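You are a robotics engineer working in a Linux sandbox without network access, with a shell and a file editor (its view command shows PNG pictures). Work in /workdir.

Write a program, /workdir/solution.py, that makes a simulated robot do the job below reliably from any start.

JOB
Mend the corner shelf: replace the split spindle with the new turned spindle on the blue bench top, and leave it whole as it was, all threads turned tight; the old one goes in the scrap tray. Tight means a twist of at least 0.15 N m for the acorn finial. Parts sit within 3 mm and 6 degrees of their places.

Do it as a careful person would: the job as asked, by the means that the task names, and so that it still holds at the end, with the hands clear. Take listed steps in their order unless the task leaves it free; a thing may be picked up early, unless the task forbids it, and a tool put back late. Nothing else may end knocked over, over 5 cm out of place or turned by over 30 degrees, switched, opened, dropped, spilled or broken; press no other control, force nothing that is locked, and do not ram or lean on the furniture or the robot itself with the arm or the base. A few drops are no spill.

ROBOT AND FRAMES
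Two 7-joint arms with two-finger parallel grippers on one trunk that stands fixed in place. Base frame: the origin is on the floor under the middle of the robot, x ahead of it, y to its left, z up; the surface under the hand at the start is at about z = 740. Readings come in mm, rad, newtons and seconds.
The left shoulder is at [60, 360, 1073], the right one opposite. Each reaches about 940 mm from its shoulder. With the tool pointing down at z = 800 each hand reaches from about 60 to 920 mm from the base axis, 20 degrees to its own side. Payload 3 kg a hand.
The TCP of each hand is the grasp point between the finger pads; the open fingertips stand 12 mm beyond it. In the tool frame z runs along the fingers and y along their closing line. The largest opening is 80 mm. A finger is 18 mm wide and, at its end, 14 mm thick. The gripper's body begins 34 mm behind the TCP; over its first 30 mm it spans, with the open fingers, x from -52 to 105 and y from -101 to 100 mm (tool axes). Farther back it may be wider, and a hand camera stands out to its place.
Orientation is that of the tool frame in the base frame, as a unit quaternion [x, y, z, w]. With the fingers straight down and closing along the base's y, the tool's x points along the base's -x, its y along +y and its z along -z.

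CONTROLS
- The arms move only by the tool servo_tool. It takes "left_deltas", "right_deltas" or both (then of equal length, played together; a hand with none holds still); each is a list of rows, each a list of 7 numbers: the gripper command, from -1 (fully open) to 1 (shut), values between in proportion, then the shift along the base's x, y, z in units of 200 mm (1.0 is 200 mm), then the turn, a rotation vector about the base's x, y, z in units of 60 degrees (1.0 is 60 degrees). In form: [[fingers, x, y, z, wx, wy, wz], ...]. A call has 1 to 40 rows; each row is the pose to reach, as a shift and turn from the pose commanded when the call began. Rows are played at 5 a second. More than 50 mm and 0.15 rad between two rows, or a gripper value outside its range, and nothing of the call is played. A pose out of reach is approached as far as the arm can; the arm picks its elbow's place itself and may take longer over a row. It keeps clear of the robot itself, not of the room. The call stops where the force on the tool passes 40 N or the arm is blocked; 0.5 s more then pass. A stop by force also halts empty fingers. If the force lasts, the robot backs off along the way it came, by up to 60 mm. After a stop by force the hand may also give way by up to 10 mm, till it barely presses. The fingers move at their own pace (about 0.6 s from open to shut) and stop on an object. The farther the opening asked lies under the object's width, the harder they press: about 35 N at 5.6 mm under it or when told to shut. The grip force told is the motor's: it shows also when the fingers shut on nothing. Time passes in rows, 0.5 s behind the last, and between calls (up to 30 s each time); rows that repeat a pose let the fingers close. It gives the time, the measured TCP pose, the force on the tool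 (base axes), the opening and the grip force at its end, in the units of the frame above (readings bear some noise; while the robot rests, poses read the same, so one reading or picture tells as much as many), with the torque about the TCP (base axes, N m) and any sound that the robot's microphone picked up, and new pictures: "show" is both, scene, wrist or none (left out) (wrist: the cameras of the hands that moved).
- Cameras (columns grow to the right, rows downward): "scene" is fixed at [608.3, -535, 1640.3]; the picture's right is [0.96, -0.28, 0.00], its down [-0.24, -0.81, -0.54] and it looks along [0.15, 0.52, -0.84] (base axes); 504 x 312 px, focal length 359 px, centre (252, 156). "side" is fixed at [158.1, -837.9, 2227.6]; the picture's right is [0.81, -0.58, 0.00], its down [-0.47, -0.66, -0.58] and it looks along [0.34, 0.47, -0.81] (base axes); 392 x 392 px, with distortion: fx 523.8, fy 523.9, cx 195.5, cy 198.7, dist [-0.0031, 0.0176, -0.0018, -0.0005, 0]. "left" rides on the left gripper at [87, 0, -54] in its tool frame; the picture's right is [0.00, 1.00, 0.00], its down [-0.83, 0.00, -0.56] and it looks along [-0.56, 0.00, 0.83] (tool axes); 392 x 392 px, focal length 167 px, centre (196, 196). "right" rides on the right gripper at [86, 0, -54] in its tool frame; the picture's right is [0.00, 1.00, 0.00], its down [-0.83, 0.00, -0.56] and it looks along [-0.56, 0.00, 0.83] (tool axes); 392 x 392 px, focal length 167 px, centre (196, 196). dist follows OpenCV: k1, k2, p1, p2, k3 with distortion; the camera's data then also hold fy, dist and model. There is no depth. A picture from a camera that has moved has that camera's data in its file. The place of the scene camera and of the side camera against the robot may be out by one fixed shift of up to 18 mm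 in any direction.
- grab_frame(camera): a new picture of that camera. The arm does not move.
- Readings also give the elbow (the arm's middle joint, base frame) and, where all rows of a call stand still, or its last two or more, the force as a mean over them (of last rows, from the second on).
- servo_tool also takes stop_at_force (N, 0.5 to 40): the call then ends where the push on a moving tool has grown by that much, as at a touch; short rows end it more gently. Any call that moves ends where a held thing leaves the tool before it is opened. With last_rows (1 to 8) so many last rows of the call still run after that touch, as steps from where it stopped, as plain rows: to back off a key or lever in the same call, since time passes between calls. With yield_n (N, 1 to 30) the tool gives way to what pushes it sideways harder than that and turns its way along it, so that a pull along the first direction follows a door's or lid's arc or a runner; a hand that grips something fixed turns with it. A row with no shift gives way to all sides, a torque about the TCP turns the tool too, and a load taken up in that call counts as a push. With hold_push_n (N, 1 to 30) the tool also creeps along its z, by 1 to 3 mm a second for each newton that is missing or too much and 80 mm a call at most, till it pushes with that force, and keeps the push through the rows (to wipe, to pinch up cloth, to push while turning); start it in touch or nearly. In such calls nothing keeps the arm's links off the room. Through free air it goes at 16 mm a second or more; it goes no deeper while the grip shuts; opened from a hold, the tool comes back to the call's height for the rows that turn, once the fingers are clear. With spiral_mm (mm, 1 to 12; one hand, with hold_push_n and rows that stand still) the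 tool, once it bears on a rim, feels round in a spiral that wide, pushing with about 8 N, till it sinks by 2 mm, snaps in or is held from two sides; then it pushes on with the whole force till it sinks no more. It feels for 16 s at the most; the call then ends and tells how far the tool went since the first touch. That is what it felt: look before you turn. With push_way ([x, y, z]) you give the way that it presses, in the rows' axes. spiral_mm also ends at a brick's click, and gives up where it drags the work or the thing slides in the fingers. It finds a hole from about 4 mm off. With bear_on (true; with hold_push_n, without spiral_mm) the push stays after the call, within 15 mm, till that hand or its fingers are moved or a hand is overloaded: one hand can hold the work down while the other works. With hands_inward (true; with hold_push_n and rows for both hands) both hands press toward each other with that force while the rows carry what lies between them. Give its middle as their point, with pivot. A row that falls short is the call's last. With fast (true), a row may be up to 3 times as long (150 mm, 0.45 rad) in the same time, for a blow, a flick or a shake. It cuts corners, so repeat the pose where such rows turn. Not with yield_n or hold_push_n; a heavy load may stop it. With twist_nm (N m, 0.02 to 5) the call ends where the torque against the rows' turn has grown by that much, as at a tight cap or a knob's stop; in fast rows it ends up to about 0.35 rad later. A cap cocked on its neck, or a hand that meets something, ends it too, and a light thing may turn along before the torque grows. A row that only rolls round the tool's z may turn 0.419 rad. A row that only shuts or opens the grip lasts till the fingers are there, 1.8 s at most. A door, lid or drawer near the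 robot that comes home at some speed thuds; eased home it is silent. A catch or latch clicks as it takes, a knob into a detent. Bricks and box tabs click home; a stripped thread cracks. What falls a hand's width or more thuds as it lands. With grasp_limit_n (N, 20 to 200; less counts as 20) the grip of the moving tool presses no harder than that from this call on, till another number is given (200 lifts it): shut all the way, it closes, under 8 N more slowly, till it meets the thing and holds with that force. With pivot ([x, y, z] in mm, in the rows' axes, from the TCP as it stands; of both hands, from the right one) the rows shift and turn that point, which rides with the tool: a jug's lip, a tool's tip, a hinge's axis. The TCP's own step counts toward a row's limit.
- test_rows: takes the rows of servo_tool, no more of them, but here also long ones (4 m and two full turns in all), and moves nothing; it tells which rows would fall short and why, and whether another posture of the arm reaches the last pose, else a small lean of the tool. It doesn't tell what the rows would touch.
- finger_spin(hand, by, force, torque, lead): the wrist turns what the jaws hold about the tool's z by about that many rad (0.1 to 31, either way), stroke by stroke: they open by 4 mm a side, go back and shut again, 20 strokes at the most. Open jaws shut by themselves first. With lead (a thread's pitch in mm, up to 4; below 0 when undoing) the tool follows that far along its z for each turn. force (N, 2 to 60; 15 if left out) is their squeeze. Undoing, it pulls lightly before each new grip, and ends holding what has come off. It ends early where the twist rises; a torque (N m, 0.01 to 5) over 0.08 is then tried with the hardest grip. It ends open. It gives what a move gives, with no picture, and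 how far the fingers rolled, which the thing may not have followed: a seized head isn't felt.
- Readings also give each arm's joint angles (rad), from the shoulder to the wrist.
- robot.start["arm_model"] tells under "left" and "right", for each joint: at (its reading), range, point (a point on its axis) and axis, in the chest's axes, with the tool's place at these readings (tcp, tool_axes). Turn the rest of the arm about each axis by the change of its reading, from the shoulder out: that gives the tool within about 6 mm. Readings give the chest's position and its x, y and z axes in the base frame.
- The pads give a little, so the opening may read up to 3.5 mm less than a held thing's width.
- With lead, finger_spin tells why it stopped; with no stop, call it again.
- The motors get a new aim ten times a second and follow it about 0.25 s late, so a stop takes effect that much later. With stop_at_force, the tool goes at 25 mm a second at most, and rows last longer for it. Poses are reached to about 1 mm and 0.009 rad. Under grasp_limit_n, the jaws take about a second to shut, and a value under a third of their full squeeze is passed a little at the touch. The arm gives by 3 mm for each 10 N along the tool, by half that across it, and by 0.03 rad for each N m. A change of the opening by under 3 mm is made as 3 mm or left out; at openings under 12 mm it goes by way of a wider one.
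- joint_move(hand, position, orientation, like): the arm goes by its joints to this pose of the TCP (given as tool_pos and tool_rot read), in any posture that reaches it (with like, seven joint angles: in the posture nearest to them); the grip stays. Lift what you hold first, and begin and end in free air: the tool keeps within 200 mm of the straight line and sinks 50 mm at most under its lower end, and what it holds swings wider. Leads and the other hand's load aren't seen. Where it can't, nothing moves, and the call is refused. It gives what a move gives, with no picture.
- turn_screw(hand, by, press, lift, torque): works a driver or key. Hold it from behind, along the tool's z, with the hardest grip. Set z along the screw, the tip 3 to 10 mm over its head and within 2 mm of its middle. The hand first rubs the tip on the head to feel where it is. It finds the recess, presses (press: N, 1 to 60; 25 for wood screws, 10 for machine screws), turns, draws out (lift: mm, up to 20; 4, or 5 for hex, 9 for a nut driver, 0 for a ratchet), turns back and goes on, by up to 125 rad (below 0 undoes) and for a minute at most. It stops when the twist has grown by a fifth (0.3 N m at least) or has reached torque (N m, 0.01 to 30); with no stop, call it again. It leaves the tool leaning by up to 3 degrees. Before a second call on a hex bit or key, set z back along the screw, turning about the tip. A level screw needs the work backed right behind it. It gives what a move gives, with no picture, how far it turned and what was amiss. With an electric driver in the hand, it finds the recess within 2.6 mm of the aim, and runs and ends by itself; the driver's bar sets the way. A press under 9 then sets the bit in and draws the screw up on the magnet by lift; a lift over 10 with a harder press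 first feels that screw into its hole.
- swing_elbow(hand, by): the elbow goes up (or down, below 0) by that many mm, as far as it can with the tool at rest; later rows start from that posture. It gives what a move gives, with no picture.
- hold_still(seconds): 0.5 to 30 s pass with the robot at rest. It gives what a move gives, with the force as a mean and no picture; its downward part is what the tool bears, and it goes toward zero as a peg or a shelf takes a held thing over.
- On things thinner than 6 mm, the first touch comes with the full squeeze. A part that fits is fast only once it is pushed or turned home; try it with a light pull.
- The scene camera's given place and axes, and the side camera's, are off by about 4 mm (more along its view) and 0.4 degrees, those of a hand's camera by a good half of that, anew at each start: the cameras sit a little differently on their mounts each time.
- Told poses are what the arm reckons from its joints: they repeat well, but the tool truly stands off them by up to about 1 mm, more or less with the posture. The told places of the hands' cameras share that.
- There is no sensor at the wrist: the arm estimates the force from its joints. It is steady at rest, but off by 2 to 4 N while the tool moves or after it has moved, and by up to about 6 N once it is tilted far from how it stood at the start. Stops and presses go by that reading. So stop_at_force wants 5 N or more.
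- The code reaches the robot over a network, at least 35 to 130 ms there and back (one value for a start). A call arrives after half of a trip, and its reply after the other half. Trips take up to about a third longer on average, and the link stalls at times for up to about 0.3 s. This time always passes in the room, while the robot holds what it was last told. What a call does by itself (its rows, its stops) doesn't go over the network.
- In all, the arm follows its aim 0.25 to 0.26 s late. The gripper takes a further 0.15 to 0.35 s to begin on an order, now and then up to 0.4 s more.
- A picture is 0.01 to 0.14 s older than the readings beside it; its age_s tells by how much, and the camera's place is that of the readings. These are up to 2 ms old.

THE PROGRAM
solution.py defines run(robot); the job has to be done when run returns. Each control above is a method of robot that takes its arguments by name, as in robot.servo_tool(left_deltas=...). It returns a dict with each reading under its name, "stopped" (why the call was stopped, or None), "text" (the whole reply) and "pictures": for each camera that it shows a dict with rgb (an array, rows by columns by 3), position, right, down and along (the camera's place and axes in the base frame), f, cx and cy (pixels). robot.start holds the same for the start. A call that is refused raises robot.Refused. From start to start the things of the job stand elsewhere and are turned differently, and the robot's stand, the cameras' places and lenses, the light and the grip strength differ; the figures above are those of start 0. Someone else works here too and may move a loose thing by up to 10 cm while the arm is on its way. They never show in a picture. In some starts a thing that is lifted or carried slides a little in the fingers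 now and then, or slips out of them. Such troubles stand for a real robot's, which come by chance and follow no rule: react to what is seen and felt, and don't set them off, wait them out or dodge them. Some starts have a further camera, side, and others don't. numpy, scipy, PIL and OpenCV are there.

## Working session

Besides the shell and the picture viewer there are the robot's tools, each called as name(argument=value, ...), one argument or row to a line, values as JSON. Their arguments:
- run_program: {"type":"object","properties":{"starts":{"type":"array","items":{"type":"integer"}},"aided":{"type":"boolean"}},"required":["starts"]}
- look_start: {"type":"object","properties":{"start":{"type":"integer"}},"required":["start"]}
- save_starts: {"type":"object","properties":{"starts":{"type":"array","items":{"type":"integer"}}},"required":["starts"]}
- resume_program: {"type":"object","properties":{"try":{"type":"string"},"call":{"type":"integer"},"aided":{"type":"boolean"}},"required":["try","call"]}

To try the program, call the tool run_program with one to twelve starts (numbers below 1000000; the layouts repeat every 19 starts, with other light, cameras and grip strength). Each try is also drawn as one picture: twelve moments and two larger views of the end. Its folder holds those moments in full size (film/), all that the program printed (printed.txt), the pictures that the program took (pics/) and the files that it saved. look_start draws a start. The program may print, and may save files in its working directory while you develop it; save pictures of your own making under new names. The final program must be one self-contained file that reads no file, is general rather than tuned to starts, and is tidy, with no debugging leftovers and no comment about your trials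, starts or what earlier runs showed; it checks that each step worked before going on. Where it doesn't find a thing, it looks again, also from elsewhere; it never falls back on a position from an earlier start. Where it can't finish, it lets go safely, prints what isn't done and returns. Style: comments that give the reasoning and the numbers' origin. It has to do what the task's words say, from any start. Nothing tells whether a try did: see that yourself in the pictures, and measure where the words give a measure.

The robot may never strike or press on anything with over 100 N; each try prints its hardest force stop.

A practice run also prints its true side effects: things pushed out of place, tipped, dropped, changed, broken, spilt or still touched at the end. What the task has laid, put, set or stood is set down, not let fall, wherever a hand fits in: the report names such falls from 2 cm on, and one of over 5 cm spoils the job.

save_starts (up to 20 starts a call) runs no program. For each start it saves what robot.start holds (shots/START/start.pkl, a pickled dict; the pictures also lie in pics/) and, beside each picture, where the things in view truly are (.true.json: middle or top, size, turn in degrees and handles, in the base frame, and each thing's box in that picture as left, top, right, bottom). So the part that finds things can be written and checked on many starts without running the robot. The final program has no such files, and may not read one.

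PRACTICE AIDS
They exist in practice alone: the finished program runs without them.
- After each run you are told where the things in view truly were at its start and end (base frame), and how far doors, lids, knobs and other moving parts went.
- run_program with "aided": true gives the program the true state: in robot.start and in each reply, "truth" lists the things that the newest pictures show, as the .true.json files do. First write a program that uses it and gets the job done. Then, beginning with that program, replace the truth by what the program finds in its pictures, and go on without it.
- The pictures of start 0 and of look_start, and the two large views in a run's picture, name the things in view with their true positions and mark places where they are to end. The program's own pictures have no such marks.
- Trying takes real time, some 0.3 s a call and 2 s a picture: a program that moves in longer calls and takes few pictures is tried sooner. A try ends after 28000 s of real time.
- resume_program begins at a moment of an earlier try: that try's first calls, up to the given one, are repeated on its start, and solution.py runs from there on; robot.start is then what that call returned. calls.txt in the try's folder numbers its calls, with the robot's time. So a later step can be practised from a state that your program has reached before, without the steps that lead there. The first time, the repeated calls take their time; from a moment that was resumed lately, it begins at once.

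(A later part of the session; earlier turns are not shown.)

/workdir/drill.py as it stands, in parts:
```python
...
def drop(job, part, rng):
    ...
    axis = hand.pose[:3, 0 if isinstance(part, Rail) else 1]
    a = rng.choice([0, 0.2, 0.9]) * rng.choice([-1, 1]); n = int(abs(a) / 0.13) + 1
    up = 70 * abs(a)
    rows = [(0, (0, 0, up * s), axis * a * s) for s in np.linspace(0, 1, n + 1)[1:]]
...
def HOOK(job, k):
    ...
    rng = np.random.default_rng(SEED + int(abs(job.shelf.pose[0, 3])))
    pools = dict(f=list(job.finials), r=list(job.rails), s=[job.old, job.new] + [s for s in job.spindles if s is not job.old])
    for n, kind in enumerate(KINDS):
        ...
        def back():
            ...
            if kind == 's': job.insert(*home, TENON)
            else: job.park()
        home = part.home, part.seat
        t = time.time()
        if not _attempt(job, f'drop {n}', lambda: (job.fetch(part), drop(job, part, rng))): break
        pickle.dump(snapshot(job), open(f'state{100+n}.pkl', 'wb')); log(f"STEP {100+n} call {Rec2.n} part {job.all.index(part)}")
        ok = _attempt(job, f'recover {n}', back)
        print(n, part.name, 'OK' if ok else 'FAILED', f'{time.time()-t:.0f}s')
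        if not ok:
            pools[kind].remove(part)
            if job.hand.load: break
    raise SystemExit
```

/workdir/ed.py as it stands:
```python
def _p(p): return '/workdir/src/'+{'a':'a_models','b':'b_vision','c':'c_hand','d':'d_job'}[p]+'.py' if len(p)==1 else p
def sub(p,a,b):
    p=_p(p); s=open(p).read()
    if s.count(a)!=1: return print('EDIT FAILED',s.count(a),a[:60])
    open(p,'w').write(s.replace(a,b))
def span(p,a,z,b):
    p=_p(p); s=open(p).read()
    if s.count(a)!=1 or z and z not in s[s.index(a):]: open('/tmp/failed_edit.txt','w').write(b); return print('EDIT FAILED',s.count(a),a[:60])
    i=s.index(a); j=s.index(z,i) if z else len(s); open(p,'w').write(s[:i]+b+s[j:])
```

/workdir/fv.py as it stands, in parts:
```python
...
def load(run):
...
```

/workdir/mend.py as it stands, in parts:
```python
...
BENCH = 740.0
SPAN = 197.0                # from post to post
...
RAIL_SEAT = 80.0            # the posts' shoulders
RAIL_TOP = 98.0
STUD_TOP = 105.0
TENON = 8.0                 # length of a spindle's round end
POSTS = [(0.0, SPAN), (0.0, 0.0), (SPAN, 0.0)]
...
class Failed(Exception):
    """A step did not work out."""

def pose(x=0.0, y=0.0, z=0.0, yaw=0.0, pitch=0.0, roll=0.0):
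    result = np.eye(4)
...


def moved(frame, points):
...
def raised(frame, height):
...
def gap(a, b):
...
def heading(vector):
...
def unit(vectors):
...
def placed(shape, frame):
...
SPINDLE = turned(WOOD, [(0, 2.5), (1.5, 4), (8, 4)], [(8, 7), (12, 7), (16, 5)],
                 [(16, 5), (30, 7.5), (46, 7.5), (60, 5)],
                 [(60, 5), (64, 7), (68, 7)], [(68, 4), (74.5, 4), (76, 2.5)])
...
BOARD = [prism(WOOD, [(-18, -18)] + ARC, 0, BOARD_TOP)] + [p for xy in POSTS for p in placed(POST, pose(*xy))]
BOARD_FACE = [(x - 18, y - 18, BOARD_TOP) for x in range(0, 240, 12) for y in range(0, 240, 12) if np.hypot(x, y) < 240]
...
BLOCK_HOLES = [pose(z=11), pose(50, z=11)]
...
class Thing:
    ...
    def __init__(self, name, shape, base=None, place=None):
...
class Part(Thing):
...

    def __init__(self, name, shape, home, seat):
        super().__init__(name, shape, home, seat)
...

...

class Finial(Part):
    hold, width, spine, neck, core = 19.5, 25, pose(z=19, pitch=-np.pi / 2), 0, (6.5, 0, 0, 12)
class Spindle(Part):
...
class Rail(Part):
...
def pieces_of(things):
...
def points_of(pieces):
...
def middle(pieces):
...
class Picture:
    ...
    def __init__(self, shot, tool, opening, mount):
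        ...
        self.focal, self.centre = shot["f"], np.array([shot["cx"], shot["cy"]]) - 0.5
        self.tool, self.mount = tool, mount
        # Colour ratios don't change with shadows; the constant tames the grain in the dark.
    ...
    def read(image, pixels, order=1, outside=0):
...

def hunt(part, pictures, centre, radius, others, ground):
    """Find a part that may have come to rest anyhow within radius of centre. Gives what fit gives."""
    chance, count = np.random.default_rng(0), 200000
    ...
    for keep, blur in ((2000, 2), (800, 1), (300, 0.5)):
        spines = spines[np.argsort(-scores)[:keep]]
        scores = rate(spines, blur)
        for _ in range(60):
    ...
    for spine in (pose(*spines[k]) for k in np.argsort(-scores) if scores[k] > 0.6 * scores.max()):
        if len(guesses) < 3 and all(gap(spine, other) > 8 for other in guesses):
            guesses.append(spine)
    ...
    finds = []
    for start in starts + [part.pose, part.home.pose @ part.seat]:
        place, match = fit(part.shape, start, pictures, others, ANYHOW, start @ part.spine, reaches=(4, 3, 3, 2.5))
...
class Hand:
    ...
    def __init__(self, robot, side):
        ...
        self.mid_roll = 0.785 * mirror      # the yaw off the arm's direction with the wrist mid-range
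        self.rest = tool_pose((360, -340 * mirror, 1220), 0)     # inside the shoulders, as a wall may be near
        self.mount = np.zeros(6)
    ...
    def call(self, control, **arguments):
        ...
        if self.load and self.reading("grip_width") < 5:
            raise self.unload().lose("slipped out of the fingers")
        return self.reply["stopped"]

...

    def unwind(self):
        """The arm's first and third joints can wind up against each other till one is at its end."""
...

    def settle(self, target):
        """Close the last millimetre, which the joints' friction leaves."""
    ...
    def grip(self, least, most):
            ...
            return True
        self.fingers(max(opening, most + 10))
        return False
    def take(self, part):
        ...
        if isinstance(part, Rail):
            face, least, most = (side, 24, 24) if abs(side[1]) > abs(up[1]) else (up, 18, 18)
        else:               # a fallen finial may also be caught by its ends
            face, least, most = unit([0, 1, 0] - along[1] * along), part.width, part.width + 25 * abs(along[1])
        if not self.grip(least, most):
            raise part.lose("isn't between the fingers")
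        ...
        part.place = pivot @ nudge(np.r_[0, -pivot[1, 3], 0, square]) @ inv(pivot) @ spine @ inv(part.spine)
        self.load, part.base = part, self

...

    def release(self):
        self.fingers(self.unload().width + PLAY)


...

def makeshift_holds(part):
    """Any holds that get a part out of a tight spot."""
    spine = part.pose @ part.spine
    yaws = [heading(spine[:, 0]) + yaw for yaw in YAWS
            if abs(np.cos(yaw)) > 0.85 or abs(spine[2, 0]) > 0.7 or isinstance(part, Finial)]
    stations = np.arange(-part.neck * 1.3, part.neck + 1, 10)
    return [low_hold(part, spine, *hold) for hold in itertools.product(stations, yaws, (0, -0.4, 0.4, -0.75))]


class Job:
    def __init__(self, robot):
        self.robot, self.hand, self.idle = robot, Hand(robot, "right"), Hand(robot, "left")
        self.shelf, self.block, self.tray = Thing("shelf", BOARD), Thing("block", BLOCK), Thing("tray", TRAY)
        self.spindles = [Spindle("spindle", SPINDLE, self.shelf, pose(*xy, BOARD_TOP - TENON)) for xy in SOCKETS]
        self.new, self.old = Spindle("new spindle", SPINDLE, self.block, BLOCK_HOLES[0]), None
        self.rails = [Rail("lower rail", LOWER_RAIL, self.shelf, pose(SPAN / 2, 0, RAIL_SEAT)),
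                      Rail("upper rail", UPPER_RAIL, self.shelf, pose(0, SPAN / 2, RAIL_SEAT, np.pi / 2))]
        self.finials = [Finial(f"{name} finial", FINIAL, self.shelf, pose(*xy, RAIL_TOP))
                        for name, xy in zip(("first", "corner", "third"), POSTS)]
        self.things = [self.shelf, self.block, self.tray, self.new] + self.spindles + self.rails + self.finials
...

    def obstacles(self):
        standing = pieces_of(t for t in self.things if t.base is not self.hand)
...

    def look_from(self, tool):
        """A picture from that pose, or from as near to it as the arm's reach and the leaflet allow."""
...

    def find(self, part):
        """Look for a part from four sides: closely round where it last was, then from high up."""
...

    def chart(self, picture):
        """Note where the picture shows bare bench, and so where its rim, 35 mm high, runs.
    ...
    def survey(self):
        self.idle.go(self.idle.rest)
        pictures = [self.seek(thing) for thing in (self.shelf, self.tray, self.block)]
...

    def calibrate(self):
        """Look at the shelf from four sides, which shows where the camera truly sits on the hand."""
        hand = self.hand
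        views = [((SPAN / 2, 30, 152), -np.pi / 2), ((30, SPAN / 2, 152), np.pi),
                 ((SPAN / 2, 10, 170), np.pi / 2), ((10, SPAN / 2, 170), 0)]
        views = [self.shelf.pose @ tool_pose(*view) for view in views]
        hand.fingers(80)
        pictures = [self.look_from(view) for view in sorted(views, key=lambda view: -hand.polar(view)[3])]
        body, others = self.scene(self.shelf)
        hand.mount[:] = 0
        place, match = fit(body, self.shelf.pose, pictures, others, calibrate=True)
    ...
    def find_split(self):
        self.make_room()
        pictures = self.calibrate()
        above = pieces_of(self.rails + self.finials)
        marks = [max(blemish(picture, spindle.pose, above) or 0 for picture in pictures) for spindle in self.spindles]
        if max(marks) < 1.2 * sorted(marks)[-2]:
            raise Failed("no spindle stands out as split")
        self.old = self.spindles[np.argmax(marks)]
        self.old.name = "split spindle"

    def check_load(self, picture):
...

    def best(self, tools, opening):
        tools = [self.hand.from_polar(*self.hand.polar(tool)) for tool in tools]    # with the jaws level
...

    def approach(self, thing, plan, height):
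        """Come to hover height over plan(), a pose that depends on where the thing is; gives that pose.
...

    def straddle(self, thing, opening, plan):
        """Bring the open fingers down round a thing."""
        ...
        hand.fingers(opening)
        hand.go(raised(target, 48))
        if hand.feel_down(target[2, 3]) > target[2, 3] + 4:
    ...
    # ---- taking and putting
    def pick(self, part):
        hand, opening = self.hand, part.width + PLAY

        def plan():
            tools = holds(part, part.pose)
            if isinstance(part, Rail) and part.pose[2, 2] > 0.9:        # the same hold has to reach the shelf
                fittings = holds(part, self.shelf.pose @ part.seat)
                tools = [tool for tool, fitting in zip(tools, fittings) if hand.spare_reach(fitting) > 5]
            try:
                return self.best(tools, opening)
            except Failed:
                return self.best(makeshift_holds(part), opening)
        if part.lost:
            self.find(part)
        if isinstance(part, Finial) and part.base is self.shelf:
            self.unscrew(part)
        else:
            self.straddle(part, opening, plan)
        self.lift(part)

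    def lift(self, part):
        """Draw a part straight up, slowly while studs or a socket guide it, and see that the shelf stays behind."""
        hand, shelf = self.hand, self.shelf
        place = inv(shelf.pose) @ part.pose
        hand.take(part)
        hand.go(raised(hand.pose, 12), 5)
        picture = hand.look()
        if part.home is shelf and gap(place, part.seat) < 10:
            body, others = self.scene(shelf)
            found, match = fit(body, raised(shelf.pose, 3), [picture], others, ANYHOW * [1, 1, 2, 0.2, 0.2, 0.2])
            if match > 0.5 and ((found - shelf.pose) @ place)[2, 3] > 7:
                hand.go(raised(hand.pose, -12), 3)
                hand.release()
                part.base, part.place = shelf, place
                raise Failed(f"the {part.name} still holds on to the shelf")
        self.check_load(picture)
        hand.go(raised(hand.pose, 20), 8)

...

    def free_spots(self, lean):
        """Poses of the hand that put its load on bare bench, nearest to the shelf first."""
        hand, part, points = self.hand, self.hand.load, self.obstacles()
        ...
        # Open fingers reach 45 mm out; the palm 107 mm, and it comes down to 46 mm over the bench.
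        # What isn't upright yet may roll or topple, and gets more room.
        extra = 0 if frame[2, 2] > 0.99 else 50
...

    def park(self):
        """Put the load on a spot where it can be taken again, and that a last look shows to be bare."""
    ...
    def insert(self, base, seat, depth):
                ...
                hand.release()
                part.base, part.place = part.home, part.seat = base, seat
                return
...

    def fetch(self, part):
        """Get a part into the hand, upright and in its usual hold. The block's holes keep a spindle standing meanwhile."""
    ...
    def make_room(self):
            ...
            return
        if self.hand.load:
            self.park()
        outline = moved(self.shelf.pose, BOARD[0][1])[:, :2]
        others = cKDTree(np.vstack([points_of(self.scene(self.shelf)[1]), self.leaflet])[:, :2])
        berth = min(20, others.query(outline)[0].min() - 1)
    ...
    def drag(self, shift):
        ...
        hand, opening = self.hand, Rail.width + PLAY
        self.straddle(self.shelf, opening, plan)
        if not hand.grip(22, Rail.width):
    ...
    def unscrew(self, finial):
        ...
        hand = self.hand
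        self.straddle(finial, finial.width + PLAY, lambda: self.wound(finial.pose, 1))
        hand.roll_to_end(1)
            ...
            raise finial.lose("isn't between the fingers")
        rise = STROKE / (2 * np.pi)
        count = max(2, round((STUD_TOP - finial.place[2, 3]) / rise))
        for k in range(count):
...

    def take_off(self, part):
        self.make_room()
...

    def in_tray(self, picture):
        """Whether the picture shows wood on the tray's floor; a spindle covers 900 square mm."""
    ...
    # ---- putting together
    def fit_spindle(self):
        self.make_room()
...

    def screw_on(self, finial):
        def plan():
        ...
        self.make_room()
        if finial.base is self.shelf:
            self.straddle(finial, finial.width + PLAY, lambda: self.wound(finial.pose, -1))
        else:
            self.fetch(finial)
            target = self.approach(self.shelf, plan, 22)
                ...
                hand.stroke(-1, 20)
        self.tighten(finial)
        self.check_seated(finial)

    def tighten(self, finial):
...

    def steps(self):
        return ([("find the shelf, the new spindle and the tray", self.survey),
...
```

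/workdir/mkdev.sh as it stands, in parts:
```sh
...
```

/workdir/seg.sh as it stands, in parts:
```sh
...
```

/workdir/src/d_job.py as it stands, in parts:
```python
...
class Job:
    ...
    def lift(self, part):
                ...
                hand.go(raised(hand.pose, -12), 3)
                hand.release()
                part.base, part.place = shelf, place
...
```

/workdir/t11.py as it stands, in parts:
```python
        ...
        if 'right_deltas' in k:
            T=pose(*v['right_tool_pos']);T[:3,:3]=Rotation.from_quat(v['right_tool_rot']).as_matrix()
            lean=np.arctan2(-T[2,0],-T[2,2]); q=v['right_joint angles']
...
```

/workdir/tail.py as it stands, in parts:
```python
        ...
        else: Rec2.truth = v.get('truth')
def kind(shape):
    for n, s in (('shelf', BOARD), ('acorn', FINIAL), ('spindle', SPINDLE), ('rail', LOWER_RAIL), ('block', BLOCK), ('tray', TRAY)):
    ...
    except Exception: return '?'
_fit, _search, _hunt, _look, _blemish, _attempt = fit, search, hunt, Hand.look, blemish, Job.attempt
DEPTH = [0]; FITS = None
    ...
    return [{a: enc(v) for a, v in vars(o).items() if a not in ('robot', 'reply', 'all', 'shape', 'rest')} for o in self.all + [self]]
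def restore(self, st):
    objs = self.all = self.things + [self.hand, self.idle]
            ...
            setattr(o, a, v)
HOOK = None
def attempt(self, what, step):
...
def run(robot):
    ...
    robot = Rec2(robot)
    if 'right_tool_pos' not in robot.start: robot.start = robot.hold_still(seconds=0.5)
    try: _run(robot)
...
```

View /workdir/pics/m1.png

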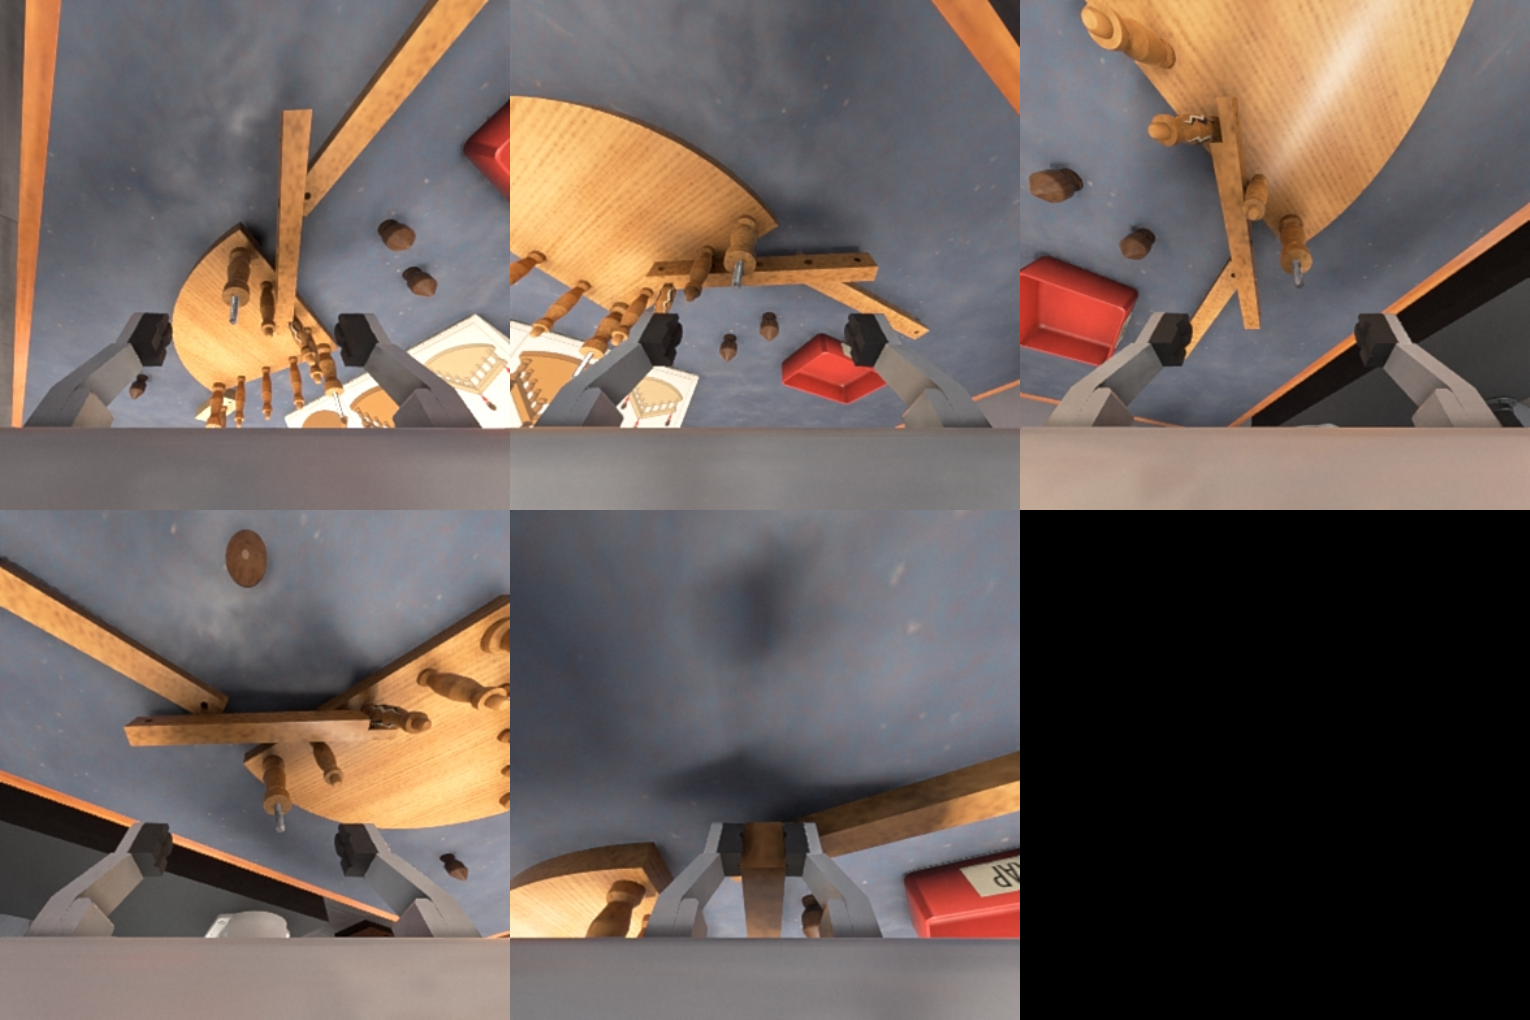

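```bash
cd /workdir && ./seg.sh 024_start51 174 176 260 && python - <<'EOF'
from ed import *
# ---- models
span('a','    def __init__(self, name, shape, home, seat):','class Finial(','''    def __init__(self, name, shape, shelf, seat):
        super().__init__(name, shape, shelf, seat)
        self.seat, self.fitted = seat, True

    def lose(self, how):
        self.base, self.place, self.lost, self.fitted = None, self.pose, True, False
        return Failed(f"the {self.name} {how}")


''')
# ---- vision
sub('b','def hunt(part, pictures, centre, radius, others, ground):\n    """Find a part that may have come to rest anyhow within radius of centre. Gives what fit gives."""',
 'def hunt(part, pictures, centre, radius, others, ground, likely):\n    """Find a part at a likely pose, or lying anyhow within radius of centre. Gives what fit gives."""')
sub('b','starts + [part.pose, part.home.pose @ part.seat]','starts + likely')
sub('b','if len(guesses) < 3 and all(gap(spine, other) > 8 for other in guesses):','if len(guesses) < 4 and sum(gap(spine, other) < 8 + length for other in guesses) < 2:')
sub('b','''        spines = spines[np.argsort(-scores)[:keep]]
''','''        spines = spines[np.argsort(-scores)]
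        _, firsts = np.unique(np.round(spines[:, :3] / (4 + length / 8)), axis=0, return_index=True)
        spines = spines[np.sort(firsts)[:keep]]
        keep = len(spines)
''')
# ---- hand
span('c','    def unwind(self):','    def settle(','''    def retire(self):
        """Go to rest by the joints, which unwinds them, and first ahead of the shoulder, so the elbow doesn't swing out."""
        for x, z in ((540, 1140), (370, 1200)):
            if self.call("joint_move", hand=self.side, position=[x, self.shoulder[1], z], orientation=[0, 1, 0, 0],
                         like=[0, -0.5, 0, 2.3, 0, 1.2, 0]):
                raise Failed(f"the {self.side} arm can't get to its rest")

''')
span('c','        self.rest = ','        self.mount','')
sub('c','''            face, least, most = (side, 24, 24) if abs(side[1]) > abs(up[1]) else (up, 18, 18)
        else:               # a fallen finial may also be caught by its ends
            face, least, most = unit([0, 1, 0] - along[1] * along), part.width, part.width + 25 * abs(along[1])
        if not self.grip(least, most):''','''            face, least = (side, 24) if abs(side[1]) > abs(up[1]) else (up, 18)
        else:
            face, least = unit([0, 1, 0] - along[1] * along), part.width
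        # A fallen part may be caught askew, by a thin place or by its ends.
        if not (self.grip(least, least) if part.base else self.grip(9, 76)):''')
sub('c','self.load, part.base = part, self','self.load, part.base, part.fitted = part, self, False')
sub('c','self.fingers(max(opening, most + 10))','self.fingers(max(opening, least + 10))')
sub('c','''        self.fingers(self.unload().width + PLAY)''','''        self.unload()
        self.fingers(min(80, self.reading("grip_width") + PLAY))''')
# ---- job
sub('d','''        self.new, self.old = Spindle("new spindle", SPINDLE, self.block, BLOCK_HOLES[0]), None
''','''        self.new, self.old = Spindle("new spindle", SPINDLE, self.block, BLOCK_HOLES[0]), None
        self.new.fitted = False
''')
sub('d','self.idle.go(self.idle.rest)','self.idle.retire()')
span('d','def makeshift_holds(part):','class Job','''def makeshift_holds(part):
    """Any holds that get a part out of a tight spot."""
    spine = part.pose @ part.spine
    yaws = [heading(spine[:, 0]) + yaw for yaw in YAWS
            if abs(np.cos(yaw)) > 0.9 or abs(spine[2, 0]) > 0.7 or isinstance(part, Finial)]
    stations = np.linspace(-1, 1, part.neck // 4 | 1) * part.neck * 1.35
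    grips = list(itertools.product(stations, yaws))
    if isinstance(part, Spindle):
        grips += [(0, heading(spine[:, 0]) + yaw) for yaw in (-np.pi / 2, np.pi / 2)]
    return [low_hold(part, spine, *grip, lean) for grip in grips for lean in (0, -0.4, 0.4, -0.75)]


def opening_for(part, tool):
    """A part that is taken by its ends needs the fingers wider apart."""
    across = abs(tool[:3, 1] @ (part.pose @ part.spine)[:3, 0])
    return min(80, max(part.width + PLAY, (across > 0.5) * 2 * (part.core[0] * across + part.core[3] + 8)))


''')
span('d','    def find(self, part):','    def chart(','''    def look_round(self, spot, height):
        """Pictures of a spot from four sides. What falls may shift other things, so those near it are placed afresh."""
        turns = np.radians([-90, 0, 90, 180])[::1 if self.hand.polar(self.hand.pose)[3] < 0 else -1]
        pictures = [self.look_down(spot, height, turn) for turn in turns]
        for thing in self.things:
            if not thing.base and not thing.lost and np.linalg.norm(middle(pieces_of([thing])) - spot) < 250:
                body, others = self.scene(thing)
                place, match = fit(body, thing.pose, pictures, others)
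                if match > 0.7:
                    thing.place = place
        for picture in pictures:
            self.chart(picture)
        return pictures

    def find(self, part):
        """Hunt for a part: closely round where it last was, then from high up, then all over the bench."""
        part.lose("is lost")
        self.hand.go(self.aloft(self.hand.pose), 25)
        self.hand.fingers(80)
        berths = [(self.shelf, part.seat)] + [(self.block, hole) for hole in BLOCK_HOLES if isinstance(part, Spindle)]
        last = (part.pose @ part.spine)[:2, 3]
        for spot, height in [(last, 150)] + [(spot, 330) for spot in [last] + OUTLOOKS]:
            place = part.pose
            for _ in range(3):
                place, match = hunt(part, self.look_round(spot, height), spot, height, self.scene(part)[1], self.ground(),
                                    [place] + [base.pose @ berth for base, berth in berths])
                if match < 0.45:
                    break
                aimed, spot = spot, (place @ part.spine)[:2, 3]
                if height == 150 and np.linalg.norm(spot - aimed) < 70:
                    part.place, part.lost = place, False
                    for base, berth in berths:      # it may have dropped straight back in
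                        off = inv(base.pose @ berth) @ place
                        if np.linalg.norm(off[:3, 3] * [1, 1, 0.3]) < 3 and off[2, 2] > 0.995:
                            part.base, part.place = base, berth if off[2, 3] < 2 else berth @ off
                    return
                height = 150
        raise Failed(f"the {part.name} can't be found")

''')
span('d','    def calibrate(self):','        body, others = self.scene(self.shelf)\n        hand.mount','''    def calibrate(self):
        """Look at both rows from both sides, which also shows where the camera truly sits on the hand."""
        hand = self.hand
        views = [((SPAN / 2, 30, 152), -np.pi / 2), ((30, SPAN / 2, 152), np.pi),
                 ((SPAN / 2, 10, 170), np.pi / 2), ((10, SPAN / 2, 170), 0)]
        views = sorted((self.shelf.pose @ tool_pose(*view) for view in views), key=lambda view: -hand.polar(view)[3])
        hand.go(self.aloft(hand.pose), 25)
        hand.fingers(80)
        pictures = [self.look_from(view) for view in views]
''')
sub('d','''        self.old = self.spindles[np.argmax(marks)]
        self.old.name = "split spindle"
''','''        self.old = self.spindles.pop(np.argmax(marks))
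        self.old.name, self.new.seat = "split spindle", self.old.seat
        self.spindles.append(self.new)
''')
span('d','    def best(self, tools, opening):','    def approach(','''    def best(self, tools, opening=None, part=None):
        """The pose of most merit, with the fingers that far open, or as far as the part needs."""
        tools, points = [self.hand.from_polar(*self.hand.polar(tool)) for tool in tools], self.obstacles()   # jaws level
        merits = [self.merit(tool, opening or opening_for(part, tool), points) for tool in tools]
        if not any(merits):
            raise NoRoom("the hand has no room or reach for that")
        return tools[np.argmax(merits)]

''')
sub('a','''def pose(x=0.0''','''class NoRoom(Failed):
    """The hand can't get to where it is needed."""


def pose(x=0.0''')
span('d','    def straddle(self, thing, opening, plan):','        hand.go(raised(target, 48))','''    def straddle(self, thing, plan):
        """Bring the open fingers down round a thing."""
        hand = self.hand
        target = self.approach(thing, plan, 48)
        hand.fingers(opening_for(thing, target) if isinstance(thing, Part) else Rail.width + PLAY)
''')
span('d','    def pick(self, part):','    def lift(','''    def pick(self, part):
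        def plan():
            tools = holds(part, part.pose)
            if isinstance(part, Rail) and part.pose[2, 2] > 0.9:        # the same hold has to reach the shelf
                fittings = holds(part, self.shelf.pose @ part.seat)
                tools = [tool for tool, fitting in zip(tools, fittings) if self.hand.spare_reach(fitting) > 5]
            try:
                return self.best(tools, part=part)
            except NoRoom:
                return self.best(makeshift_holds(part), part=part)
        if part.lost:
            self.find(part)
        try:
            plan()
        except NoRoom:
            self.unblock(part)
        if isinstance(part, Finial) and part.base is self.shelf:
            self.unscrew(part)
        else:
            self.straddle(part, plan)
        self.lift(part)

    def unblock(self, part):
        """Make way to a fallen part: move as few other parts as will do, or else slide the shelf away from it."""
        def clear(tool, points):
            return self.merit(tool, opening_for(part, tool), points)
        loose = {t: points_of(pieces_of([t])) for t in self.things if isinstance(t, Part) and t is not part}
        fixed = self.obstacles(loose)
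        ways = [[t for t in loose if not clear(tool, loose[t])] for tool in makeshift_holds(part) if clear(tool, fixed)]
        if ways:
            for blocker in min(ways, key=len):
                self.take_off(blocker)
        elif self.ground()((part.pose @ part.spine)[None, :3, 3]) == BENCH:
            self.make_room(points_of(pieces_of([part])))
        self.find(part)

''')
span('d','    def obstacles(self):','    def look_from','''    def obstacles(self, but=()):
        standing = pieces_of(t for t in self.things if t.base is not self.hand and t not in but)
        return np.vstack([points_of(standing), moved(self.shelf.pose, BOARD_FACE), self.leaflet, self.rim])

''')
sub('d','if part.home is shelf and gap(place, part.seat) < 10:','if gap(place, part.seat) < 10:')
sub('d','def free_spots(self, lean):\n        """Poses of the hand that put its load on bare bench, nearest to the shelf first."""',
 'def free_spots(self, lean):\n        """Poses of the hand that put its load on bare bench, the best first."""')
span('d','''        # What isn't upright yet may roll''','    def park(','''        spare = np.min([on_chart(self.room, feet).min(1) - 45, cKDTree(points[:, :2]).query(feet)[0].min(1) - 60,
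                        cKDTree(points[points[:, 2] > BENCH + 42, :2]).query(spots)[0] - 125], axis=0)
        # The way should be short, but what isn't upright yet may roll or topple, and wants more room.
        cost = np.linalg.norm(spots - middle(pieces_of([self.shelf])), axis=1) - 20 * np.minimum(spare, 50) * (frame[2, 2] < 0.99)
        order = np.argsort(cost, kind="stable")
        return [tool_pose((x, y, BENCH - held[:, 2].min()), yaw, lean) for x, y, yaw in grid[order[spare[order] > 0]]]

''')
sub('d','part.base, part.place = part.home, part.seat = base, seat','part.base, part.place = base, seat')
span('d','    def fetch(self, part):','        if self.hand.load:\n            self.park()\n        outline','''    def put_away(self):
        """A spindle stands only in a hole: one of the block's or, at a pinch, its own socket."""
        part = self.hand.load
        holes = [hole for hole in BLOCK_HOLES if all(t.place is not hole for t in self.things)]
        if isinstance(part, Spindle) and part.place[2, 2] < -0.55 and holes:
            self.insert(self.block, holes[0], TENON)
        elif isinstance(part, Spindle) and -0.98 < part.place[2, 2] < -0.55:
            self.insert(self.shelf, part.seat, TENON)
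        elif part:
            self.park()

    def fetch(self, part):
        """Get a part into the hand, upright and in its usual hold. A fallen one is put down and taken anew till it is."""
        for _ in range(6):
            if self.hand.load is part and part.place[2, 2] < -0.98 and abs(part.place[0, 3]) < 15:
                return
            self.put_away()
            self.pick(part)
        raise Failed(f"the {part.name} can't be stood up")

    # ---- moving the whole shelf
    def make_room(self, avoid=np.zeros((0, 3))):
        """Slide the shelf, as little as will do, if the hand can't work on it where it is, or it is near points to avoid."""
        def slack(shift):
            posts = moved(self.shelf.pose, [(*xy, 0) for xy in POSTS])[:, :2] + shift
            reaches = np.linalg.norm(posts - self.hand.shoulder[:2], axis=1)
            return min(765 - reaches.max(), reaches.min() - 335, sheet.query(posts)[0].min() - 118,
                       avoided.query(outline + shift)[0].min() - 25)
        # Turning a finial swings the camera round at 107 mm, 150 mm over the bench.
        sheet, avoided = cKDTree(self.leaflet[self.leaflet[:, 2] > BENCH + 130, :2]), cKDTree(avoid[:, :2])
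        outline = moved(self.shelf.pose, BOARD[0][1])[:, :2]
        if slack(np.zeros(2)) >= 0:
            return
''')
sub('d','''        if self.hand.load:
            self.park()
        outline = moved(self.shelf.pose, BOARD[0][1])[:, :2]
''','''        self.put_away()
''')
sub('d','self.straddle(self.shelf, opening, plan)','self.straddle(self.shelf, plan)')
sub('d','self.straddle(finial, finial.width + PLAY, lambda: self.wound(finial.pose, 1))','self.straddle(finial, lambda: self.wound(finial.pose, 1))')
sub('d','''        rise = STROKE / (2 * np.pi)
        count''','''        finial.fitted, rise = False, STROKE / (2 * np.pi)
        count''')
span('d','    def take_off(self, part):','    def in_tray','''    def covering(self, part):
        """The parts that hold a part on the shelf, topmost first."""
        stack = self.finials + self.rails[::-1] + [part]
        return [t for t in stack[:stack.index(part)] if t.base is self.shelf and not isinstance(part, Finial)]

    def take_off(self, part):
        for part in self.covering(part) * (part.base is self.shelf) + [part]:
            self.make_room()
            self.fetch(part)
            self.put_away()

''')
span('d','    def fit_spindle(self):','    def screw_on','''    def unfitted(self):
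        return [part for part in self.spindles + self.rails + self.finials if not part.fitted]

    def put_on(self, part):
        for other in self.covering(part):
            self.take_off(other)
        self.make_room()
        if not (isinstance(part, Finial) and part.base is self.shelf):
            self.fetch(part)
        if part is not self.unfitted()[0]:      # others had to come off to get at it
            return self.put_away()
        if isinstance(part, Spindle):
            self.insert(self.shelf, part.seat, TENON)
        elif isinstance(part, Rail):
            self.seat_rail(part)
        else:
            self.screw_on(part)
        part.fitted = True

    def seat_rail(self, rail):
        """Put a rail on, then press on it with the fingertips, whose height tells that it is home."""
        hand = self.hand
        self.insert(self.shelf, rail.seat, STUD_TOP - RAIL_SEAT)
        home = BENCH + RAIL_TOP + 12
        hand.go(raised(hand.pose, 26), 15)
        hand.fingers(0)
        if hand.feel_down(home - 3, 2) > home + 2.5:
            raise rail.lose("doesn't sit down on its posts")

''')
sub('d','''        self.make_room()
        if finial.base is self.shelf:
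            self.straddle(finial, finial.width + PLAY, lambda: self.wound(finial.pose, -1))
        else:
            self.fetch(finial)
''','''        if finial.base is self.shelf:
            self.straddle(finial, lambda: self.wound(finial.pose, -1))
        else:
''')
sub('d','''        self.tighten(finial)
        self.check_seated''','''        self.tighten(finial)
        finial.place = finial.seat
        self.check_seated''')
span('d','    def steps(self):',None,'''    def inspect(self):
        """See that every part is in its place."""
        pictures = self.calibrate()
        for part in self.spindles + self.rails + self.finials:
            if fit(part.shape, part.pose, pictures, self.scene(part)[1], ON_BENCH / 8, reaches=(3, 2.5))[1] < 0.4:
                print(part.lose("is missing from the shelf"))

    def steps(self):
        yield "find the shelf, the new spindle and the tray", self.survey
        yield "tell which spindle is split", self.find_split
        while parts := self.covering(self.old):
            yield f"take off the {parts[0].name}", partial(self.take_off, parts[0])
        yield "put the split spindle in the tray", self.scrap
        for _ in range(20):
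            if parts := self.unfitted():
                yield f"fit the {parts[0].name}", partial(self.put_on, parts[0])
                if not self.unfitted():
                    yield "look the shelf over", self.inspect
        yield "leave the shelf where it stood", self.slide_back

    def attempt(self, what, step):
        """Each step starts from how things stand, so it can simply be tried again."""
        for _ in range(6):
            try:
                if abs(self.hand.reading("joint angles")[2]) > 1.2:     # the first and third joints have wound up
                    self.retire()
                step()
                return True
            except (Failed, self.robot.Refused) as trouble:
                print(f"Trying to {what}: {trouble}")
        return False

    def retire(self):
        self.travel(tool_pose((540, -360, 1140), 0))
        self.hand.retire()


def run(robot):
    job = Job(robot)
    failed = next((what for what, step in job.steps() if not job.attempt(what, step)), None)
    job.attempt("put down what the hand holds", job.put_away)
    job.attempt("clear the hand away", job.retire)
    undone = dict.fromkeys([failed] * bool(failed) + [f"fit the {part.name}" for part in job.unfitted()])
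    print("Not done: " + "; ".join(undone) if undone else "The shelf is mended.")
''')
sub('drill.py','home = part.home, part.seat','home = (job.block, BLOCK_HOLES[0]) if part is job.new else (job.shelf, part.seat)')
sub('drill.py','''            else: job.park()
''','''            else: job.park()
            for s in job.spindles + [job.old]:
                if s.base is job.block and s is not job.new and s in pools['s']: job.fetch(s); job.insert(job.shelf, s.seat, TENON)
''')
sub('drill.py','[job.old, job.new] + [s for s in job.spindles if s is not job.old]','[job.old] + job.spindles[::-1]')
sub('drill.py','rng.choice([0, 0.2, 0.9])','rng.choice([0, 0.2, 0.9 if isinstance(part, Finial) else 0.4])')
sub('drill.py','up = 70 * abs(a)','up = 50 * abs(a)')
sub('drill.py','if job.hand.load: break','if job.hand.load or part.lost: break')
EOF
python --version; grep -n "\.home\|\.rest\b" src/*.py; EXTRA=drill.py ./mkdev.sh 0
cat > hv.py <<'EOF'
"re-run logged hunts: hv.py run [n,...]"
import sys,pickle,time
from vd import *
src=open('tail.py').read()
exec(src[src.index('def kind('):src.index('_fit, _search')]); exec(src[src.index('def restore('):src.index('HOOK = None')])
class R: start={}
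run=sys.argv[1]; want=[int(x) for x in sys.argv[2].split(',')] if len(sys.argv)>2 else None
P={i:(p,t) for i,p,t in pics('runs/'+run)}
f=open(f'runs/{run}/hunts.pkl','rb'); ims=[]
while True:
    try: ns,name,idx,centre,radius,mount,st,W,m=pickle.load(f)
    except EOFError: break
    if want and ns[0] not in want: continue
    job=Job(R); restore(job,st); part=job.all[idx]
    ps=[P[n][0] for n in ns]; T=sum((P[n][1] for n in ns),[]); ps[0].mount[:]=mount
    it=iter(ps); job.look_down=lambda *a: next(it); job.hand.reply={'right_tool_pos':[500,0,900],'right_tool_rot':[0,1,0,0]}
    t=time.time(); job.look_round(centre,radius)
    W2,m2=hunt(part,ps,centre,radius,job.scene(part)[1],job.ground(),[])
    print(ns[0],name,radius,'was',round(m,2),'now',round(m2,2),err(part.shape,W2,T),f'{time.time()-t:.0f}s',flush=True)
    if want: ims+=[overlay(p,placed(part.shape,W2),job.scene(part)[1],s=2) for p in ps]
if ims: sheet(ims[:4],2)
EOF
python hv.py 024_start53 438,185,446,454
```

```text
 .174 408s r 17 [359.2, -339.5, 1220.3] q3 0.642 q7 -0.782 F [-0.9, -2.2, 0.2] w 0.0 26.5 
 .175 411s r 0 [359.0, -339.2, 1220.2] q3 0.031 q7 0.044 F [-0.9, -1.4, -1.7] w 0.0 27.5 {'position': [359.2, -339.5, 1220.3], 'orientation': [0.0, 1.0, -0.001, 0.0], 'like': [0, -0.5, 0, 2.4, 0, 1.2, 0]} 
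 .176 412s r 1 [358.9, -339.2, 1220.2] q3 0.031 q7 0.044 F [-1.0, -1.4, -1.7] w 80.1 0.1 {g: 200} 
Python 3.13.15
185 lower rail 150 was 0.54 now 0.75 (array([-0.2 , -0.06, -0.15]), 'tilt', 89.1, 90) 13s
438 upper rail 150 was 0.23 now 0.87 (array([0.02, 0.14, 0.69]), 'tilt', 0.7, 0) 13s
446 upper rail 330 was 0.28 now 0.85 (array([0.71, 0.29, 1.31]), 'tilt', 4.7, 0) 15s
454 upper rail 330 was 0.31 now 0.82 (array([0.45, 0.3 , 2.11]), 'tilt', 1.7, 0) 17s
```

```bash
cd /workdir && python - <<'EOF'
from ed import *
sub('d','''            try:
                if abs(self.hand.reading''','''            try:
                if not self.hand.load and not self.hand.opening:
                    self.hand.let_go()
                if abs(self.hand.reading''')
sub('c','''    def release(self):
        self.unload()
        self.fingers(min(80''','''    def let_go(self):
        if self.load:
            self.unload()
        self.fingers(min(80''')
EOF
sed -i 's/hand\.release()/hand.let_go()/' src/d_job.py; echo "3 srfrsrfsrsfr" > seed.txt; EXTRA=drill.py ./mkdev.sh 0
```

```text
(no output)
```

run_program(
  starts=[53,51],
  aided=true,
)

```text
start 53: the program ran to its end; ended at 1773 s after 615 calls; force stops 0; side effects: gallery split on the floor; gallery split was dropped, not set down; picture: runs/025_start53/film.png
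truly, at the start (base frame, mm): galleried corner shelf middle [709.0, -65.0, 793.0], turned 69.0 degrees; turned spindle middle [784.0, -150.0, 790.0], turned 69.0 degrees; turned spindle middle [665.0, -310.0, 789.0], turned -90.0 degrees; turned spindle middle [820.0, -59.0, 790.0], turned 69.0 degrees; turned spindle middle [721.0, -178.0, 790.0], turned 69.0 degrees; turned spindle middle [675.0, -160.0, 790.0], turned 69.0 degrees; turned spindle middle [629.0, -142.0, 790.0], turned 69.0 degrees; lower gallery rail middle [803.0, -103.0, 829.0], turned 69.0 degrees; upper gallery rail middle [673.0, -159.0, 829.0], turned 159.0 degrees; acorn finial middle [766.0, -196.0, 857.0], turned 69.0 degrees; acorn finial middle [838.0, -13.0, 857.0], turned 69.0 degrees; acorn finial middle [583.0, -124.0, 857.0], turned 69.0 degrees; split spindle middle [802.0, -104.0, 790.0], turned 69.0 degrees; scrap tray top [665.0, 280.0, 744.0], turned -90.0 degrees; scrap tray middle [665.0, 280.0, 757.0], turned -90.0 degrees
truly, at the end (base frame, mm): galleried corner shelf middle [613.0, -91.0, 793.0], turned 68.0 degrees; turned spindle middle [687.0, -176.0, 790.0], turned 68.0 degrees; turned spindle middle [665.0, -310.0, 789.0], turned -90.0 degrees; turned spindle middle [724.0, -85.0, 790.0], turned 68.0 degrees; turned spindle middle [623.0, -204.0, 790.0], turned 68.0 degrees; turned spindle middle [578.0, -185.0, 790.0], turned 68.0 degrees; turned spindle middle [532.0, -167.0, 790.0], turned 68.0 degrees; lower gallery rail middle [451.0, -340.0, 749.0], turned 90.0 degrees; upper gallery rail middle [542.0, 101.0, 749.0], turned -180.0 degrees; acorn finial middle [475.0, 0.0, 759.0], turned 25.0 degrees; acorn finial middle [525.0, -324.0, 759.0], turned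 -19.0 degrees; acorn finial middle [551.0, 26.0, 759.0], turned 6.0 degrees; split spindle middle [286.0, -420.0, 8.0], turned 24.0 degrees; scrap tray top [665.0, 280.0, 744.0], turned -90.0 degrees
Trying to recover 0: the split spindle can't be found
Trying to recover 0: the split spindle can't be found
Trying to recover 0: the split spindle can't be found
Trying to recover 0: the split spindle can't be found
Trying to recover 0: the split spindle can't be found
Trying to recover 0: the split spindle can't be found
0 split spindle FAILED 1675s

start 51: the program ran to its end; ended at 3132 s after 1671 calls; force stops 0; side effects: gallery rail2 was dropped, not set down; gallery rail1 was dropped, not set down; picture: runs/025_start51/film.png
truly, at the start (base frame, mm): galleried corner shelf middle [510.0, -259.0, 793.0], turned 158.0 degrees; turned spindle middle [596.0, -185.0, 790.0], turned 158.0 degrees; turned spindle middle [615.0, -460.0, 789.0], turned -90.0 degrees; turned spindle middle [505.0, -147.0, 790.0], turned 158.0 degrees; turned spindle middle [623.0, -249.0, 790.0], turned 158.0 degrees; turned spindle middle [604.0, -295.0, 790.0], turned 158.0 degrees; turned spindle middle [586.0, -340.0, 790.0], turned 158.0 degrees; lower gallery rail middle [549.0, -165.0, 829.0], turned 158.0 degrees; upper gallery rail middle [604.0, -297.0, 829.0], turned -112.0 degrees; acorn finial middle [642.0, -204.0, 857.0], turned 158.0 degrees; acorn finial middle [460.0, -129.0, 857.0], turned 158.0 degrees; acorn finial middle [567.0, -386.0, 857.0], turned 158.0 degrees; split spindle middle [551.0, -166.0, 790.0], turned 158.0 degrees; scrap tray top [615.0, 130.0, 744.0], turned -90.0 degrees; scrap tray middle [615.0, 130.0, 757.0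], turned -90.0 degrees
truly, at the end (base frame, mm): galleried corner shelf middle [509.0, -259.0, 793.0], turned 158.0 degrees; turned spindle middle [594.0, -185.0, 790.0], turned 147.0 degrees; turned spindle middle [615.0, -460.0, 789.0], turned -96.0 degrees; turned spindle middle [503.0, -148.0, 790.0], turned 158.0 degrees; turned spindle middle [621.0, -249.0, 790.0], turned 157.0 degrees; turned spindle middle [603.0, -294.0, 790.0], turned 158.0 degrees; turned spindle middle [585.0, -340.0, 790.0], turned 157.0 degrees; lower gallery rail middle [633.0, -650.0, 749.0], turned 0.0 degrees; upper gallery rail middle [423.0, -498.0, 749.0], turned -60.0 degrees; acorn finial middle [499.0, 28.0, 759.0], turned 6.0 degrees; acorn finial middle [700.0, -575.0, 759.0], turned -45.0 degrees; acorn finial middle [651.0, -39.0, 759.0], turned -23.0 degrees; split spindle middle [549.0, -166.0, 790.0], turned -176.0 degrees; scrap tray top [615.0, 130.0, 744.0], turned -90.0 degrees
0 split spindle OK 125s
1 lower rail OK 226s
2 first finial OK 371s
3 upper rail OK 333s
4 split spindle OK 210s
Trying to recover 5: the lower rail slipped out of the fingers
Trying to recover 5: the lower rail slipped out of the fingers
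Trying to recover 5: the right hand can't get to [ 426.   82. 1047.]
Trying to recover 5: the lower rail slipped out of the fingers
5 lower rail OK 764s
Trying to drop 6: the corner finial slipped out of the fingers
6 corner finial OK 415s
7 split spindle OK 165s
8 upper rail OK 200s
9 split spindle OK 175s
10 third finial OK 157s
11 lower rail OK 84s
```

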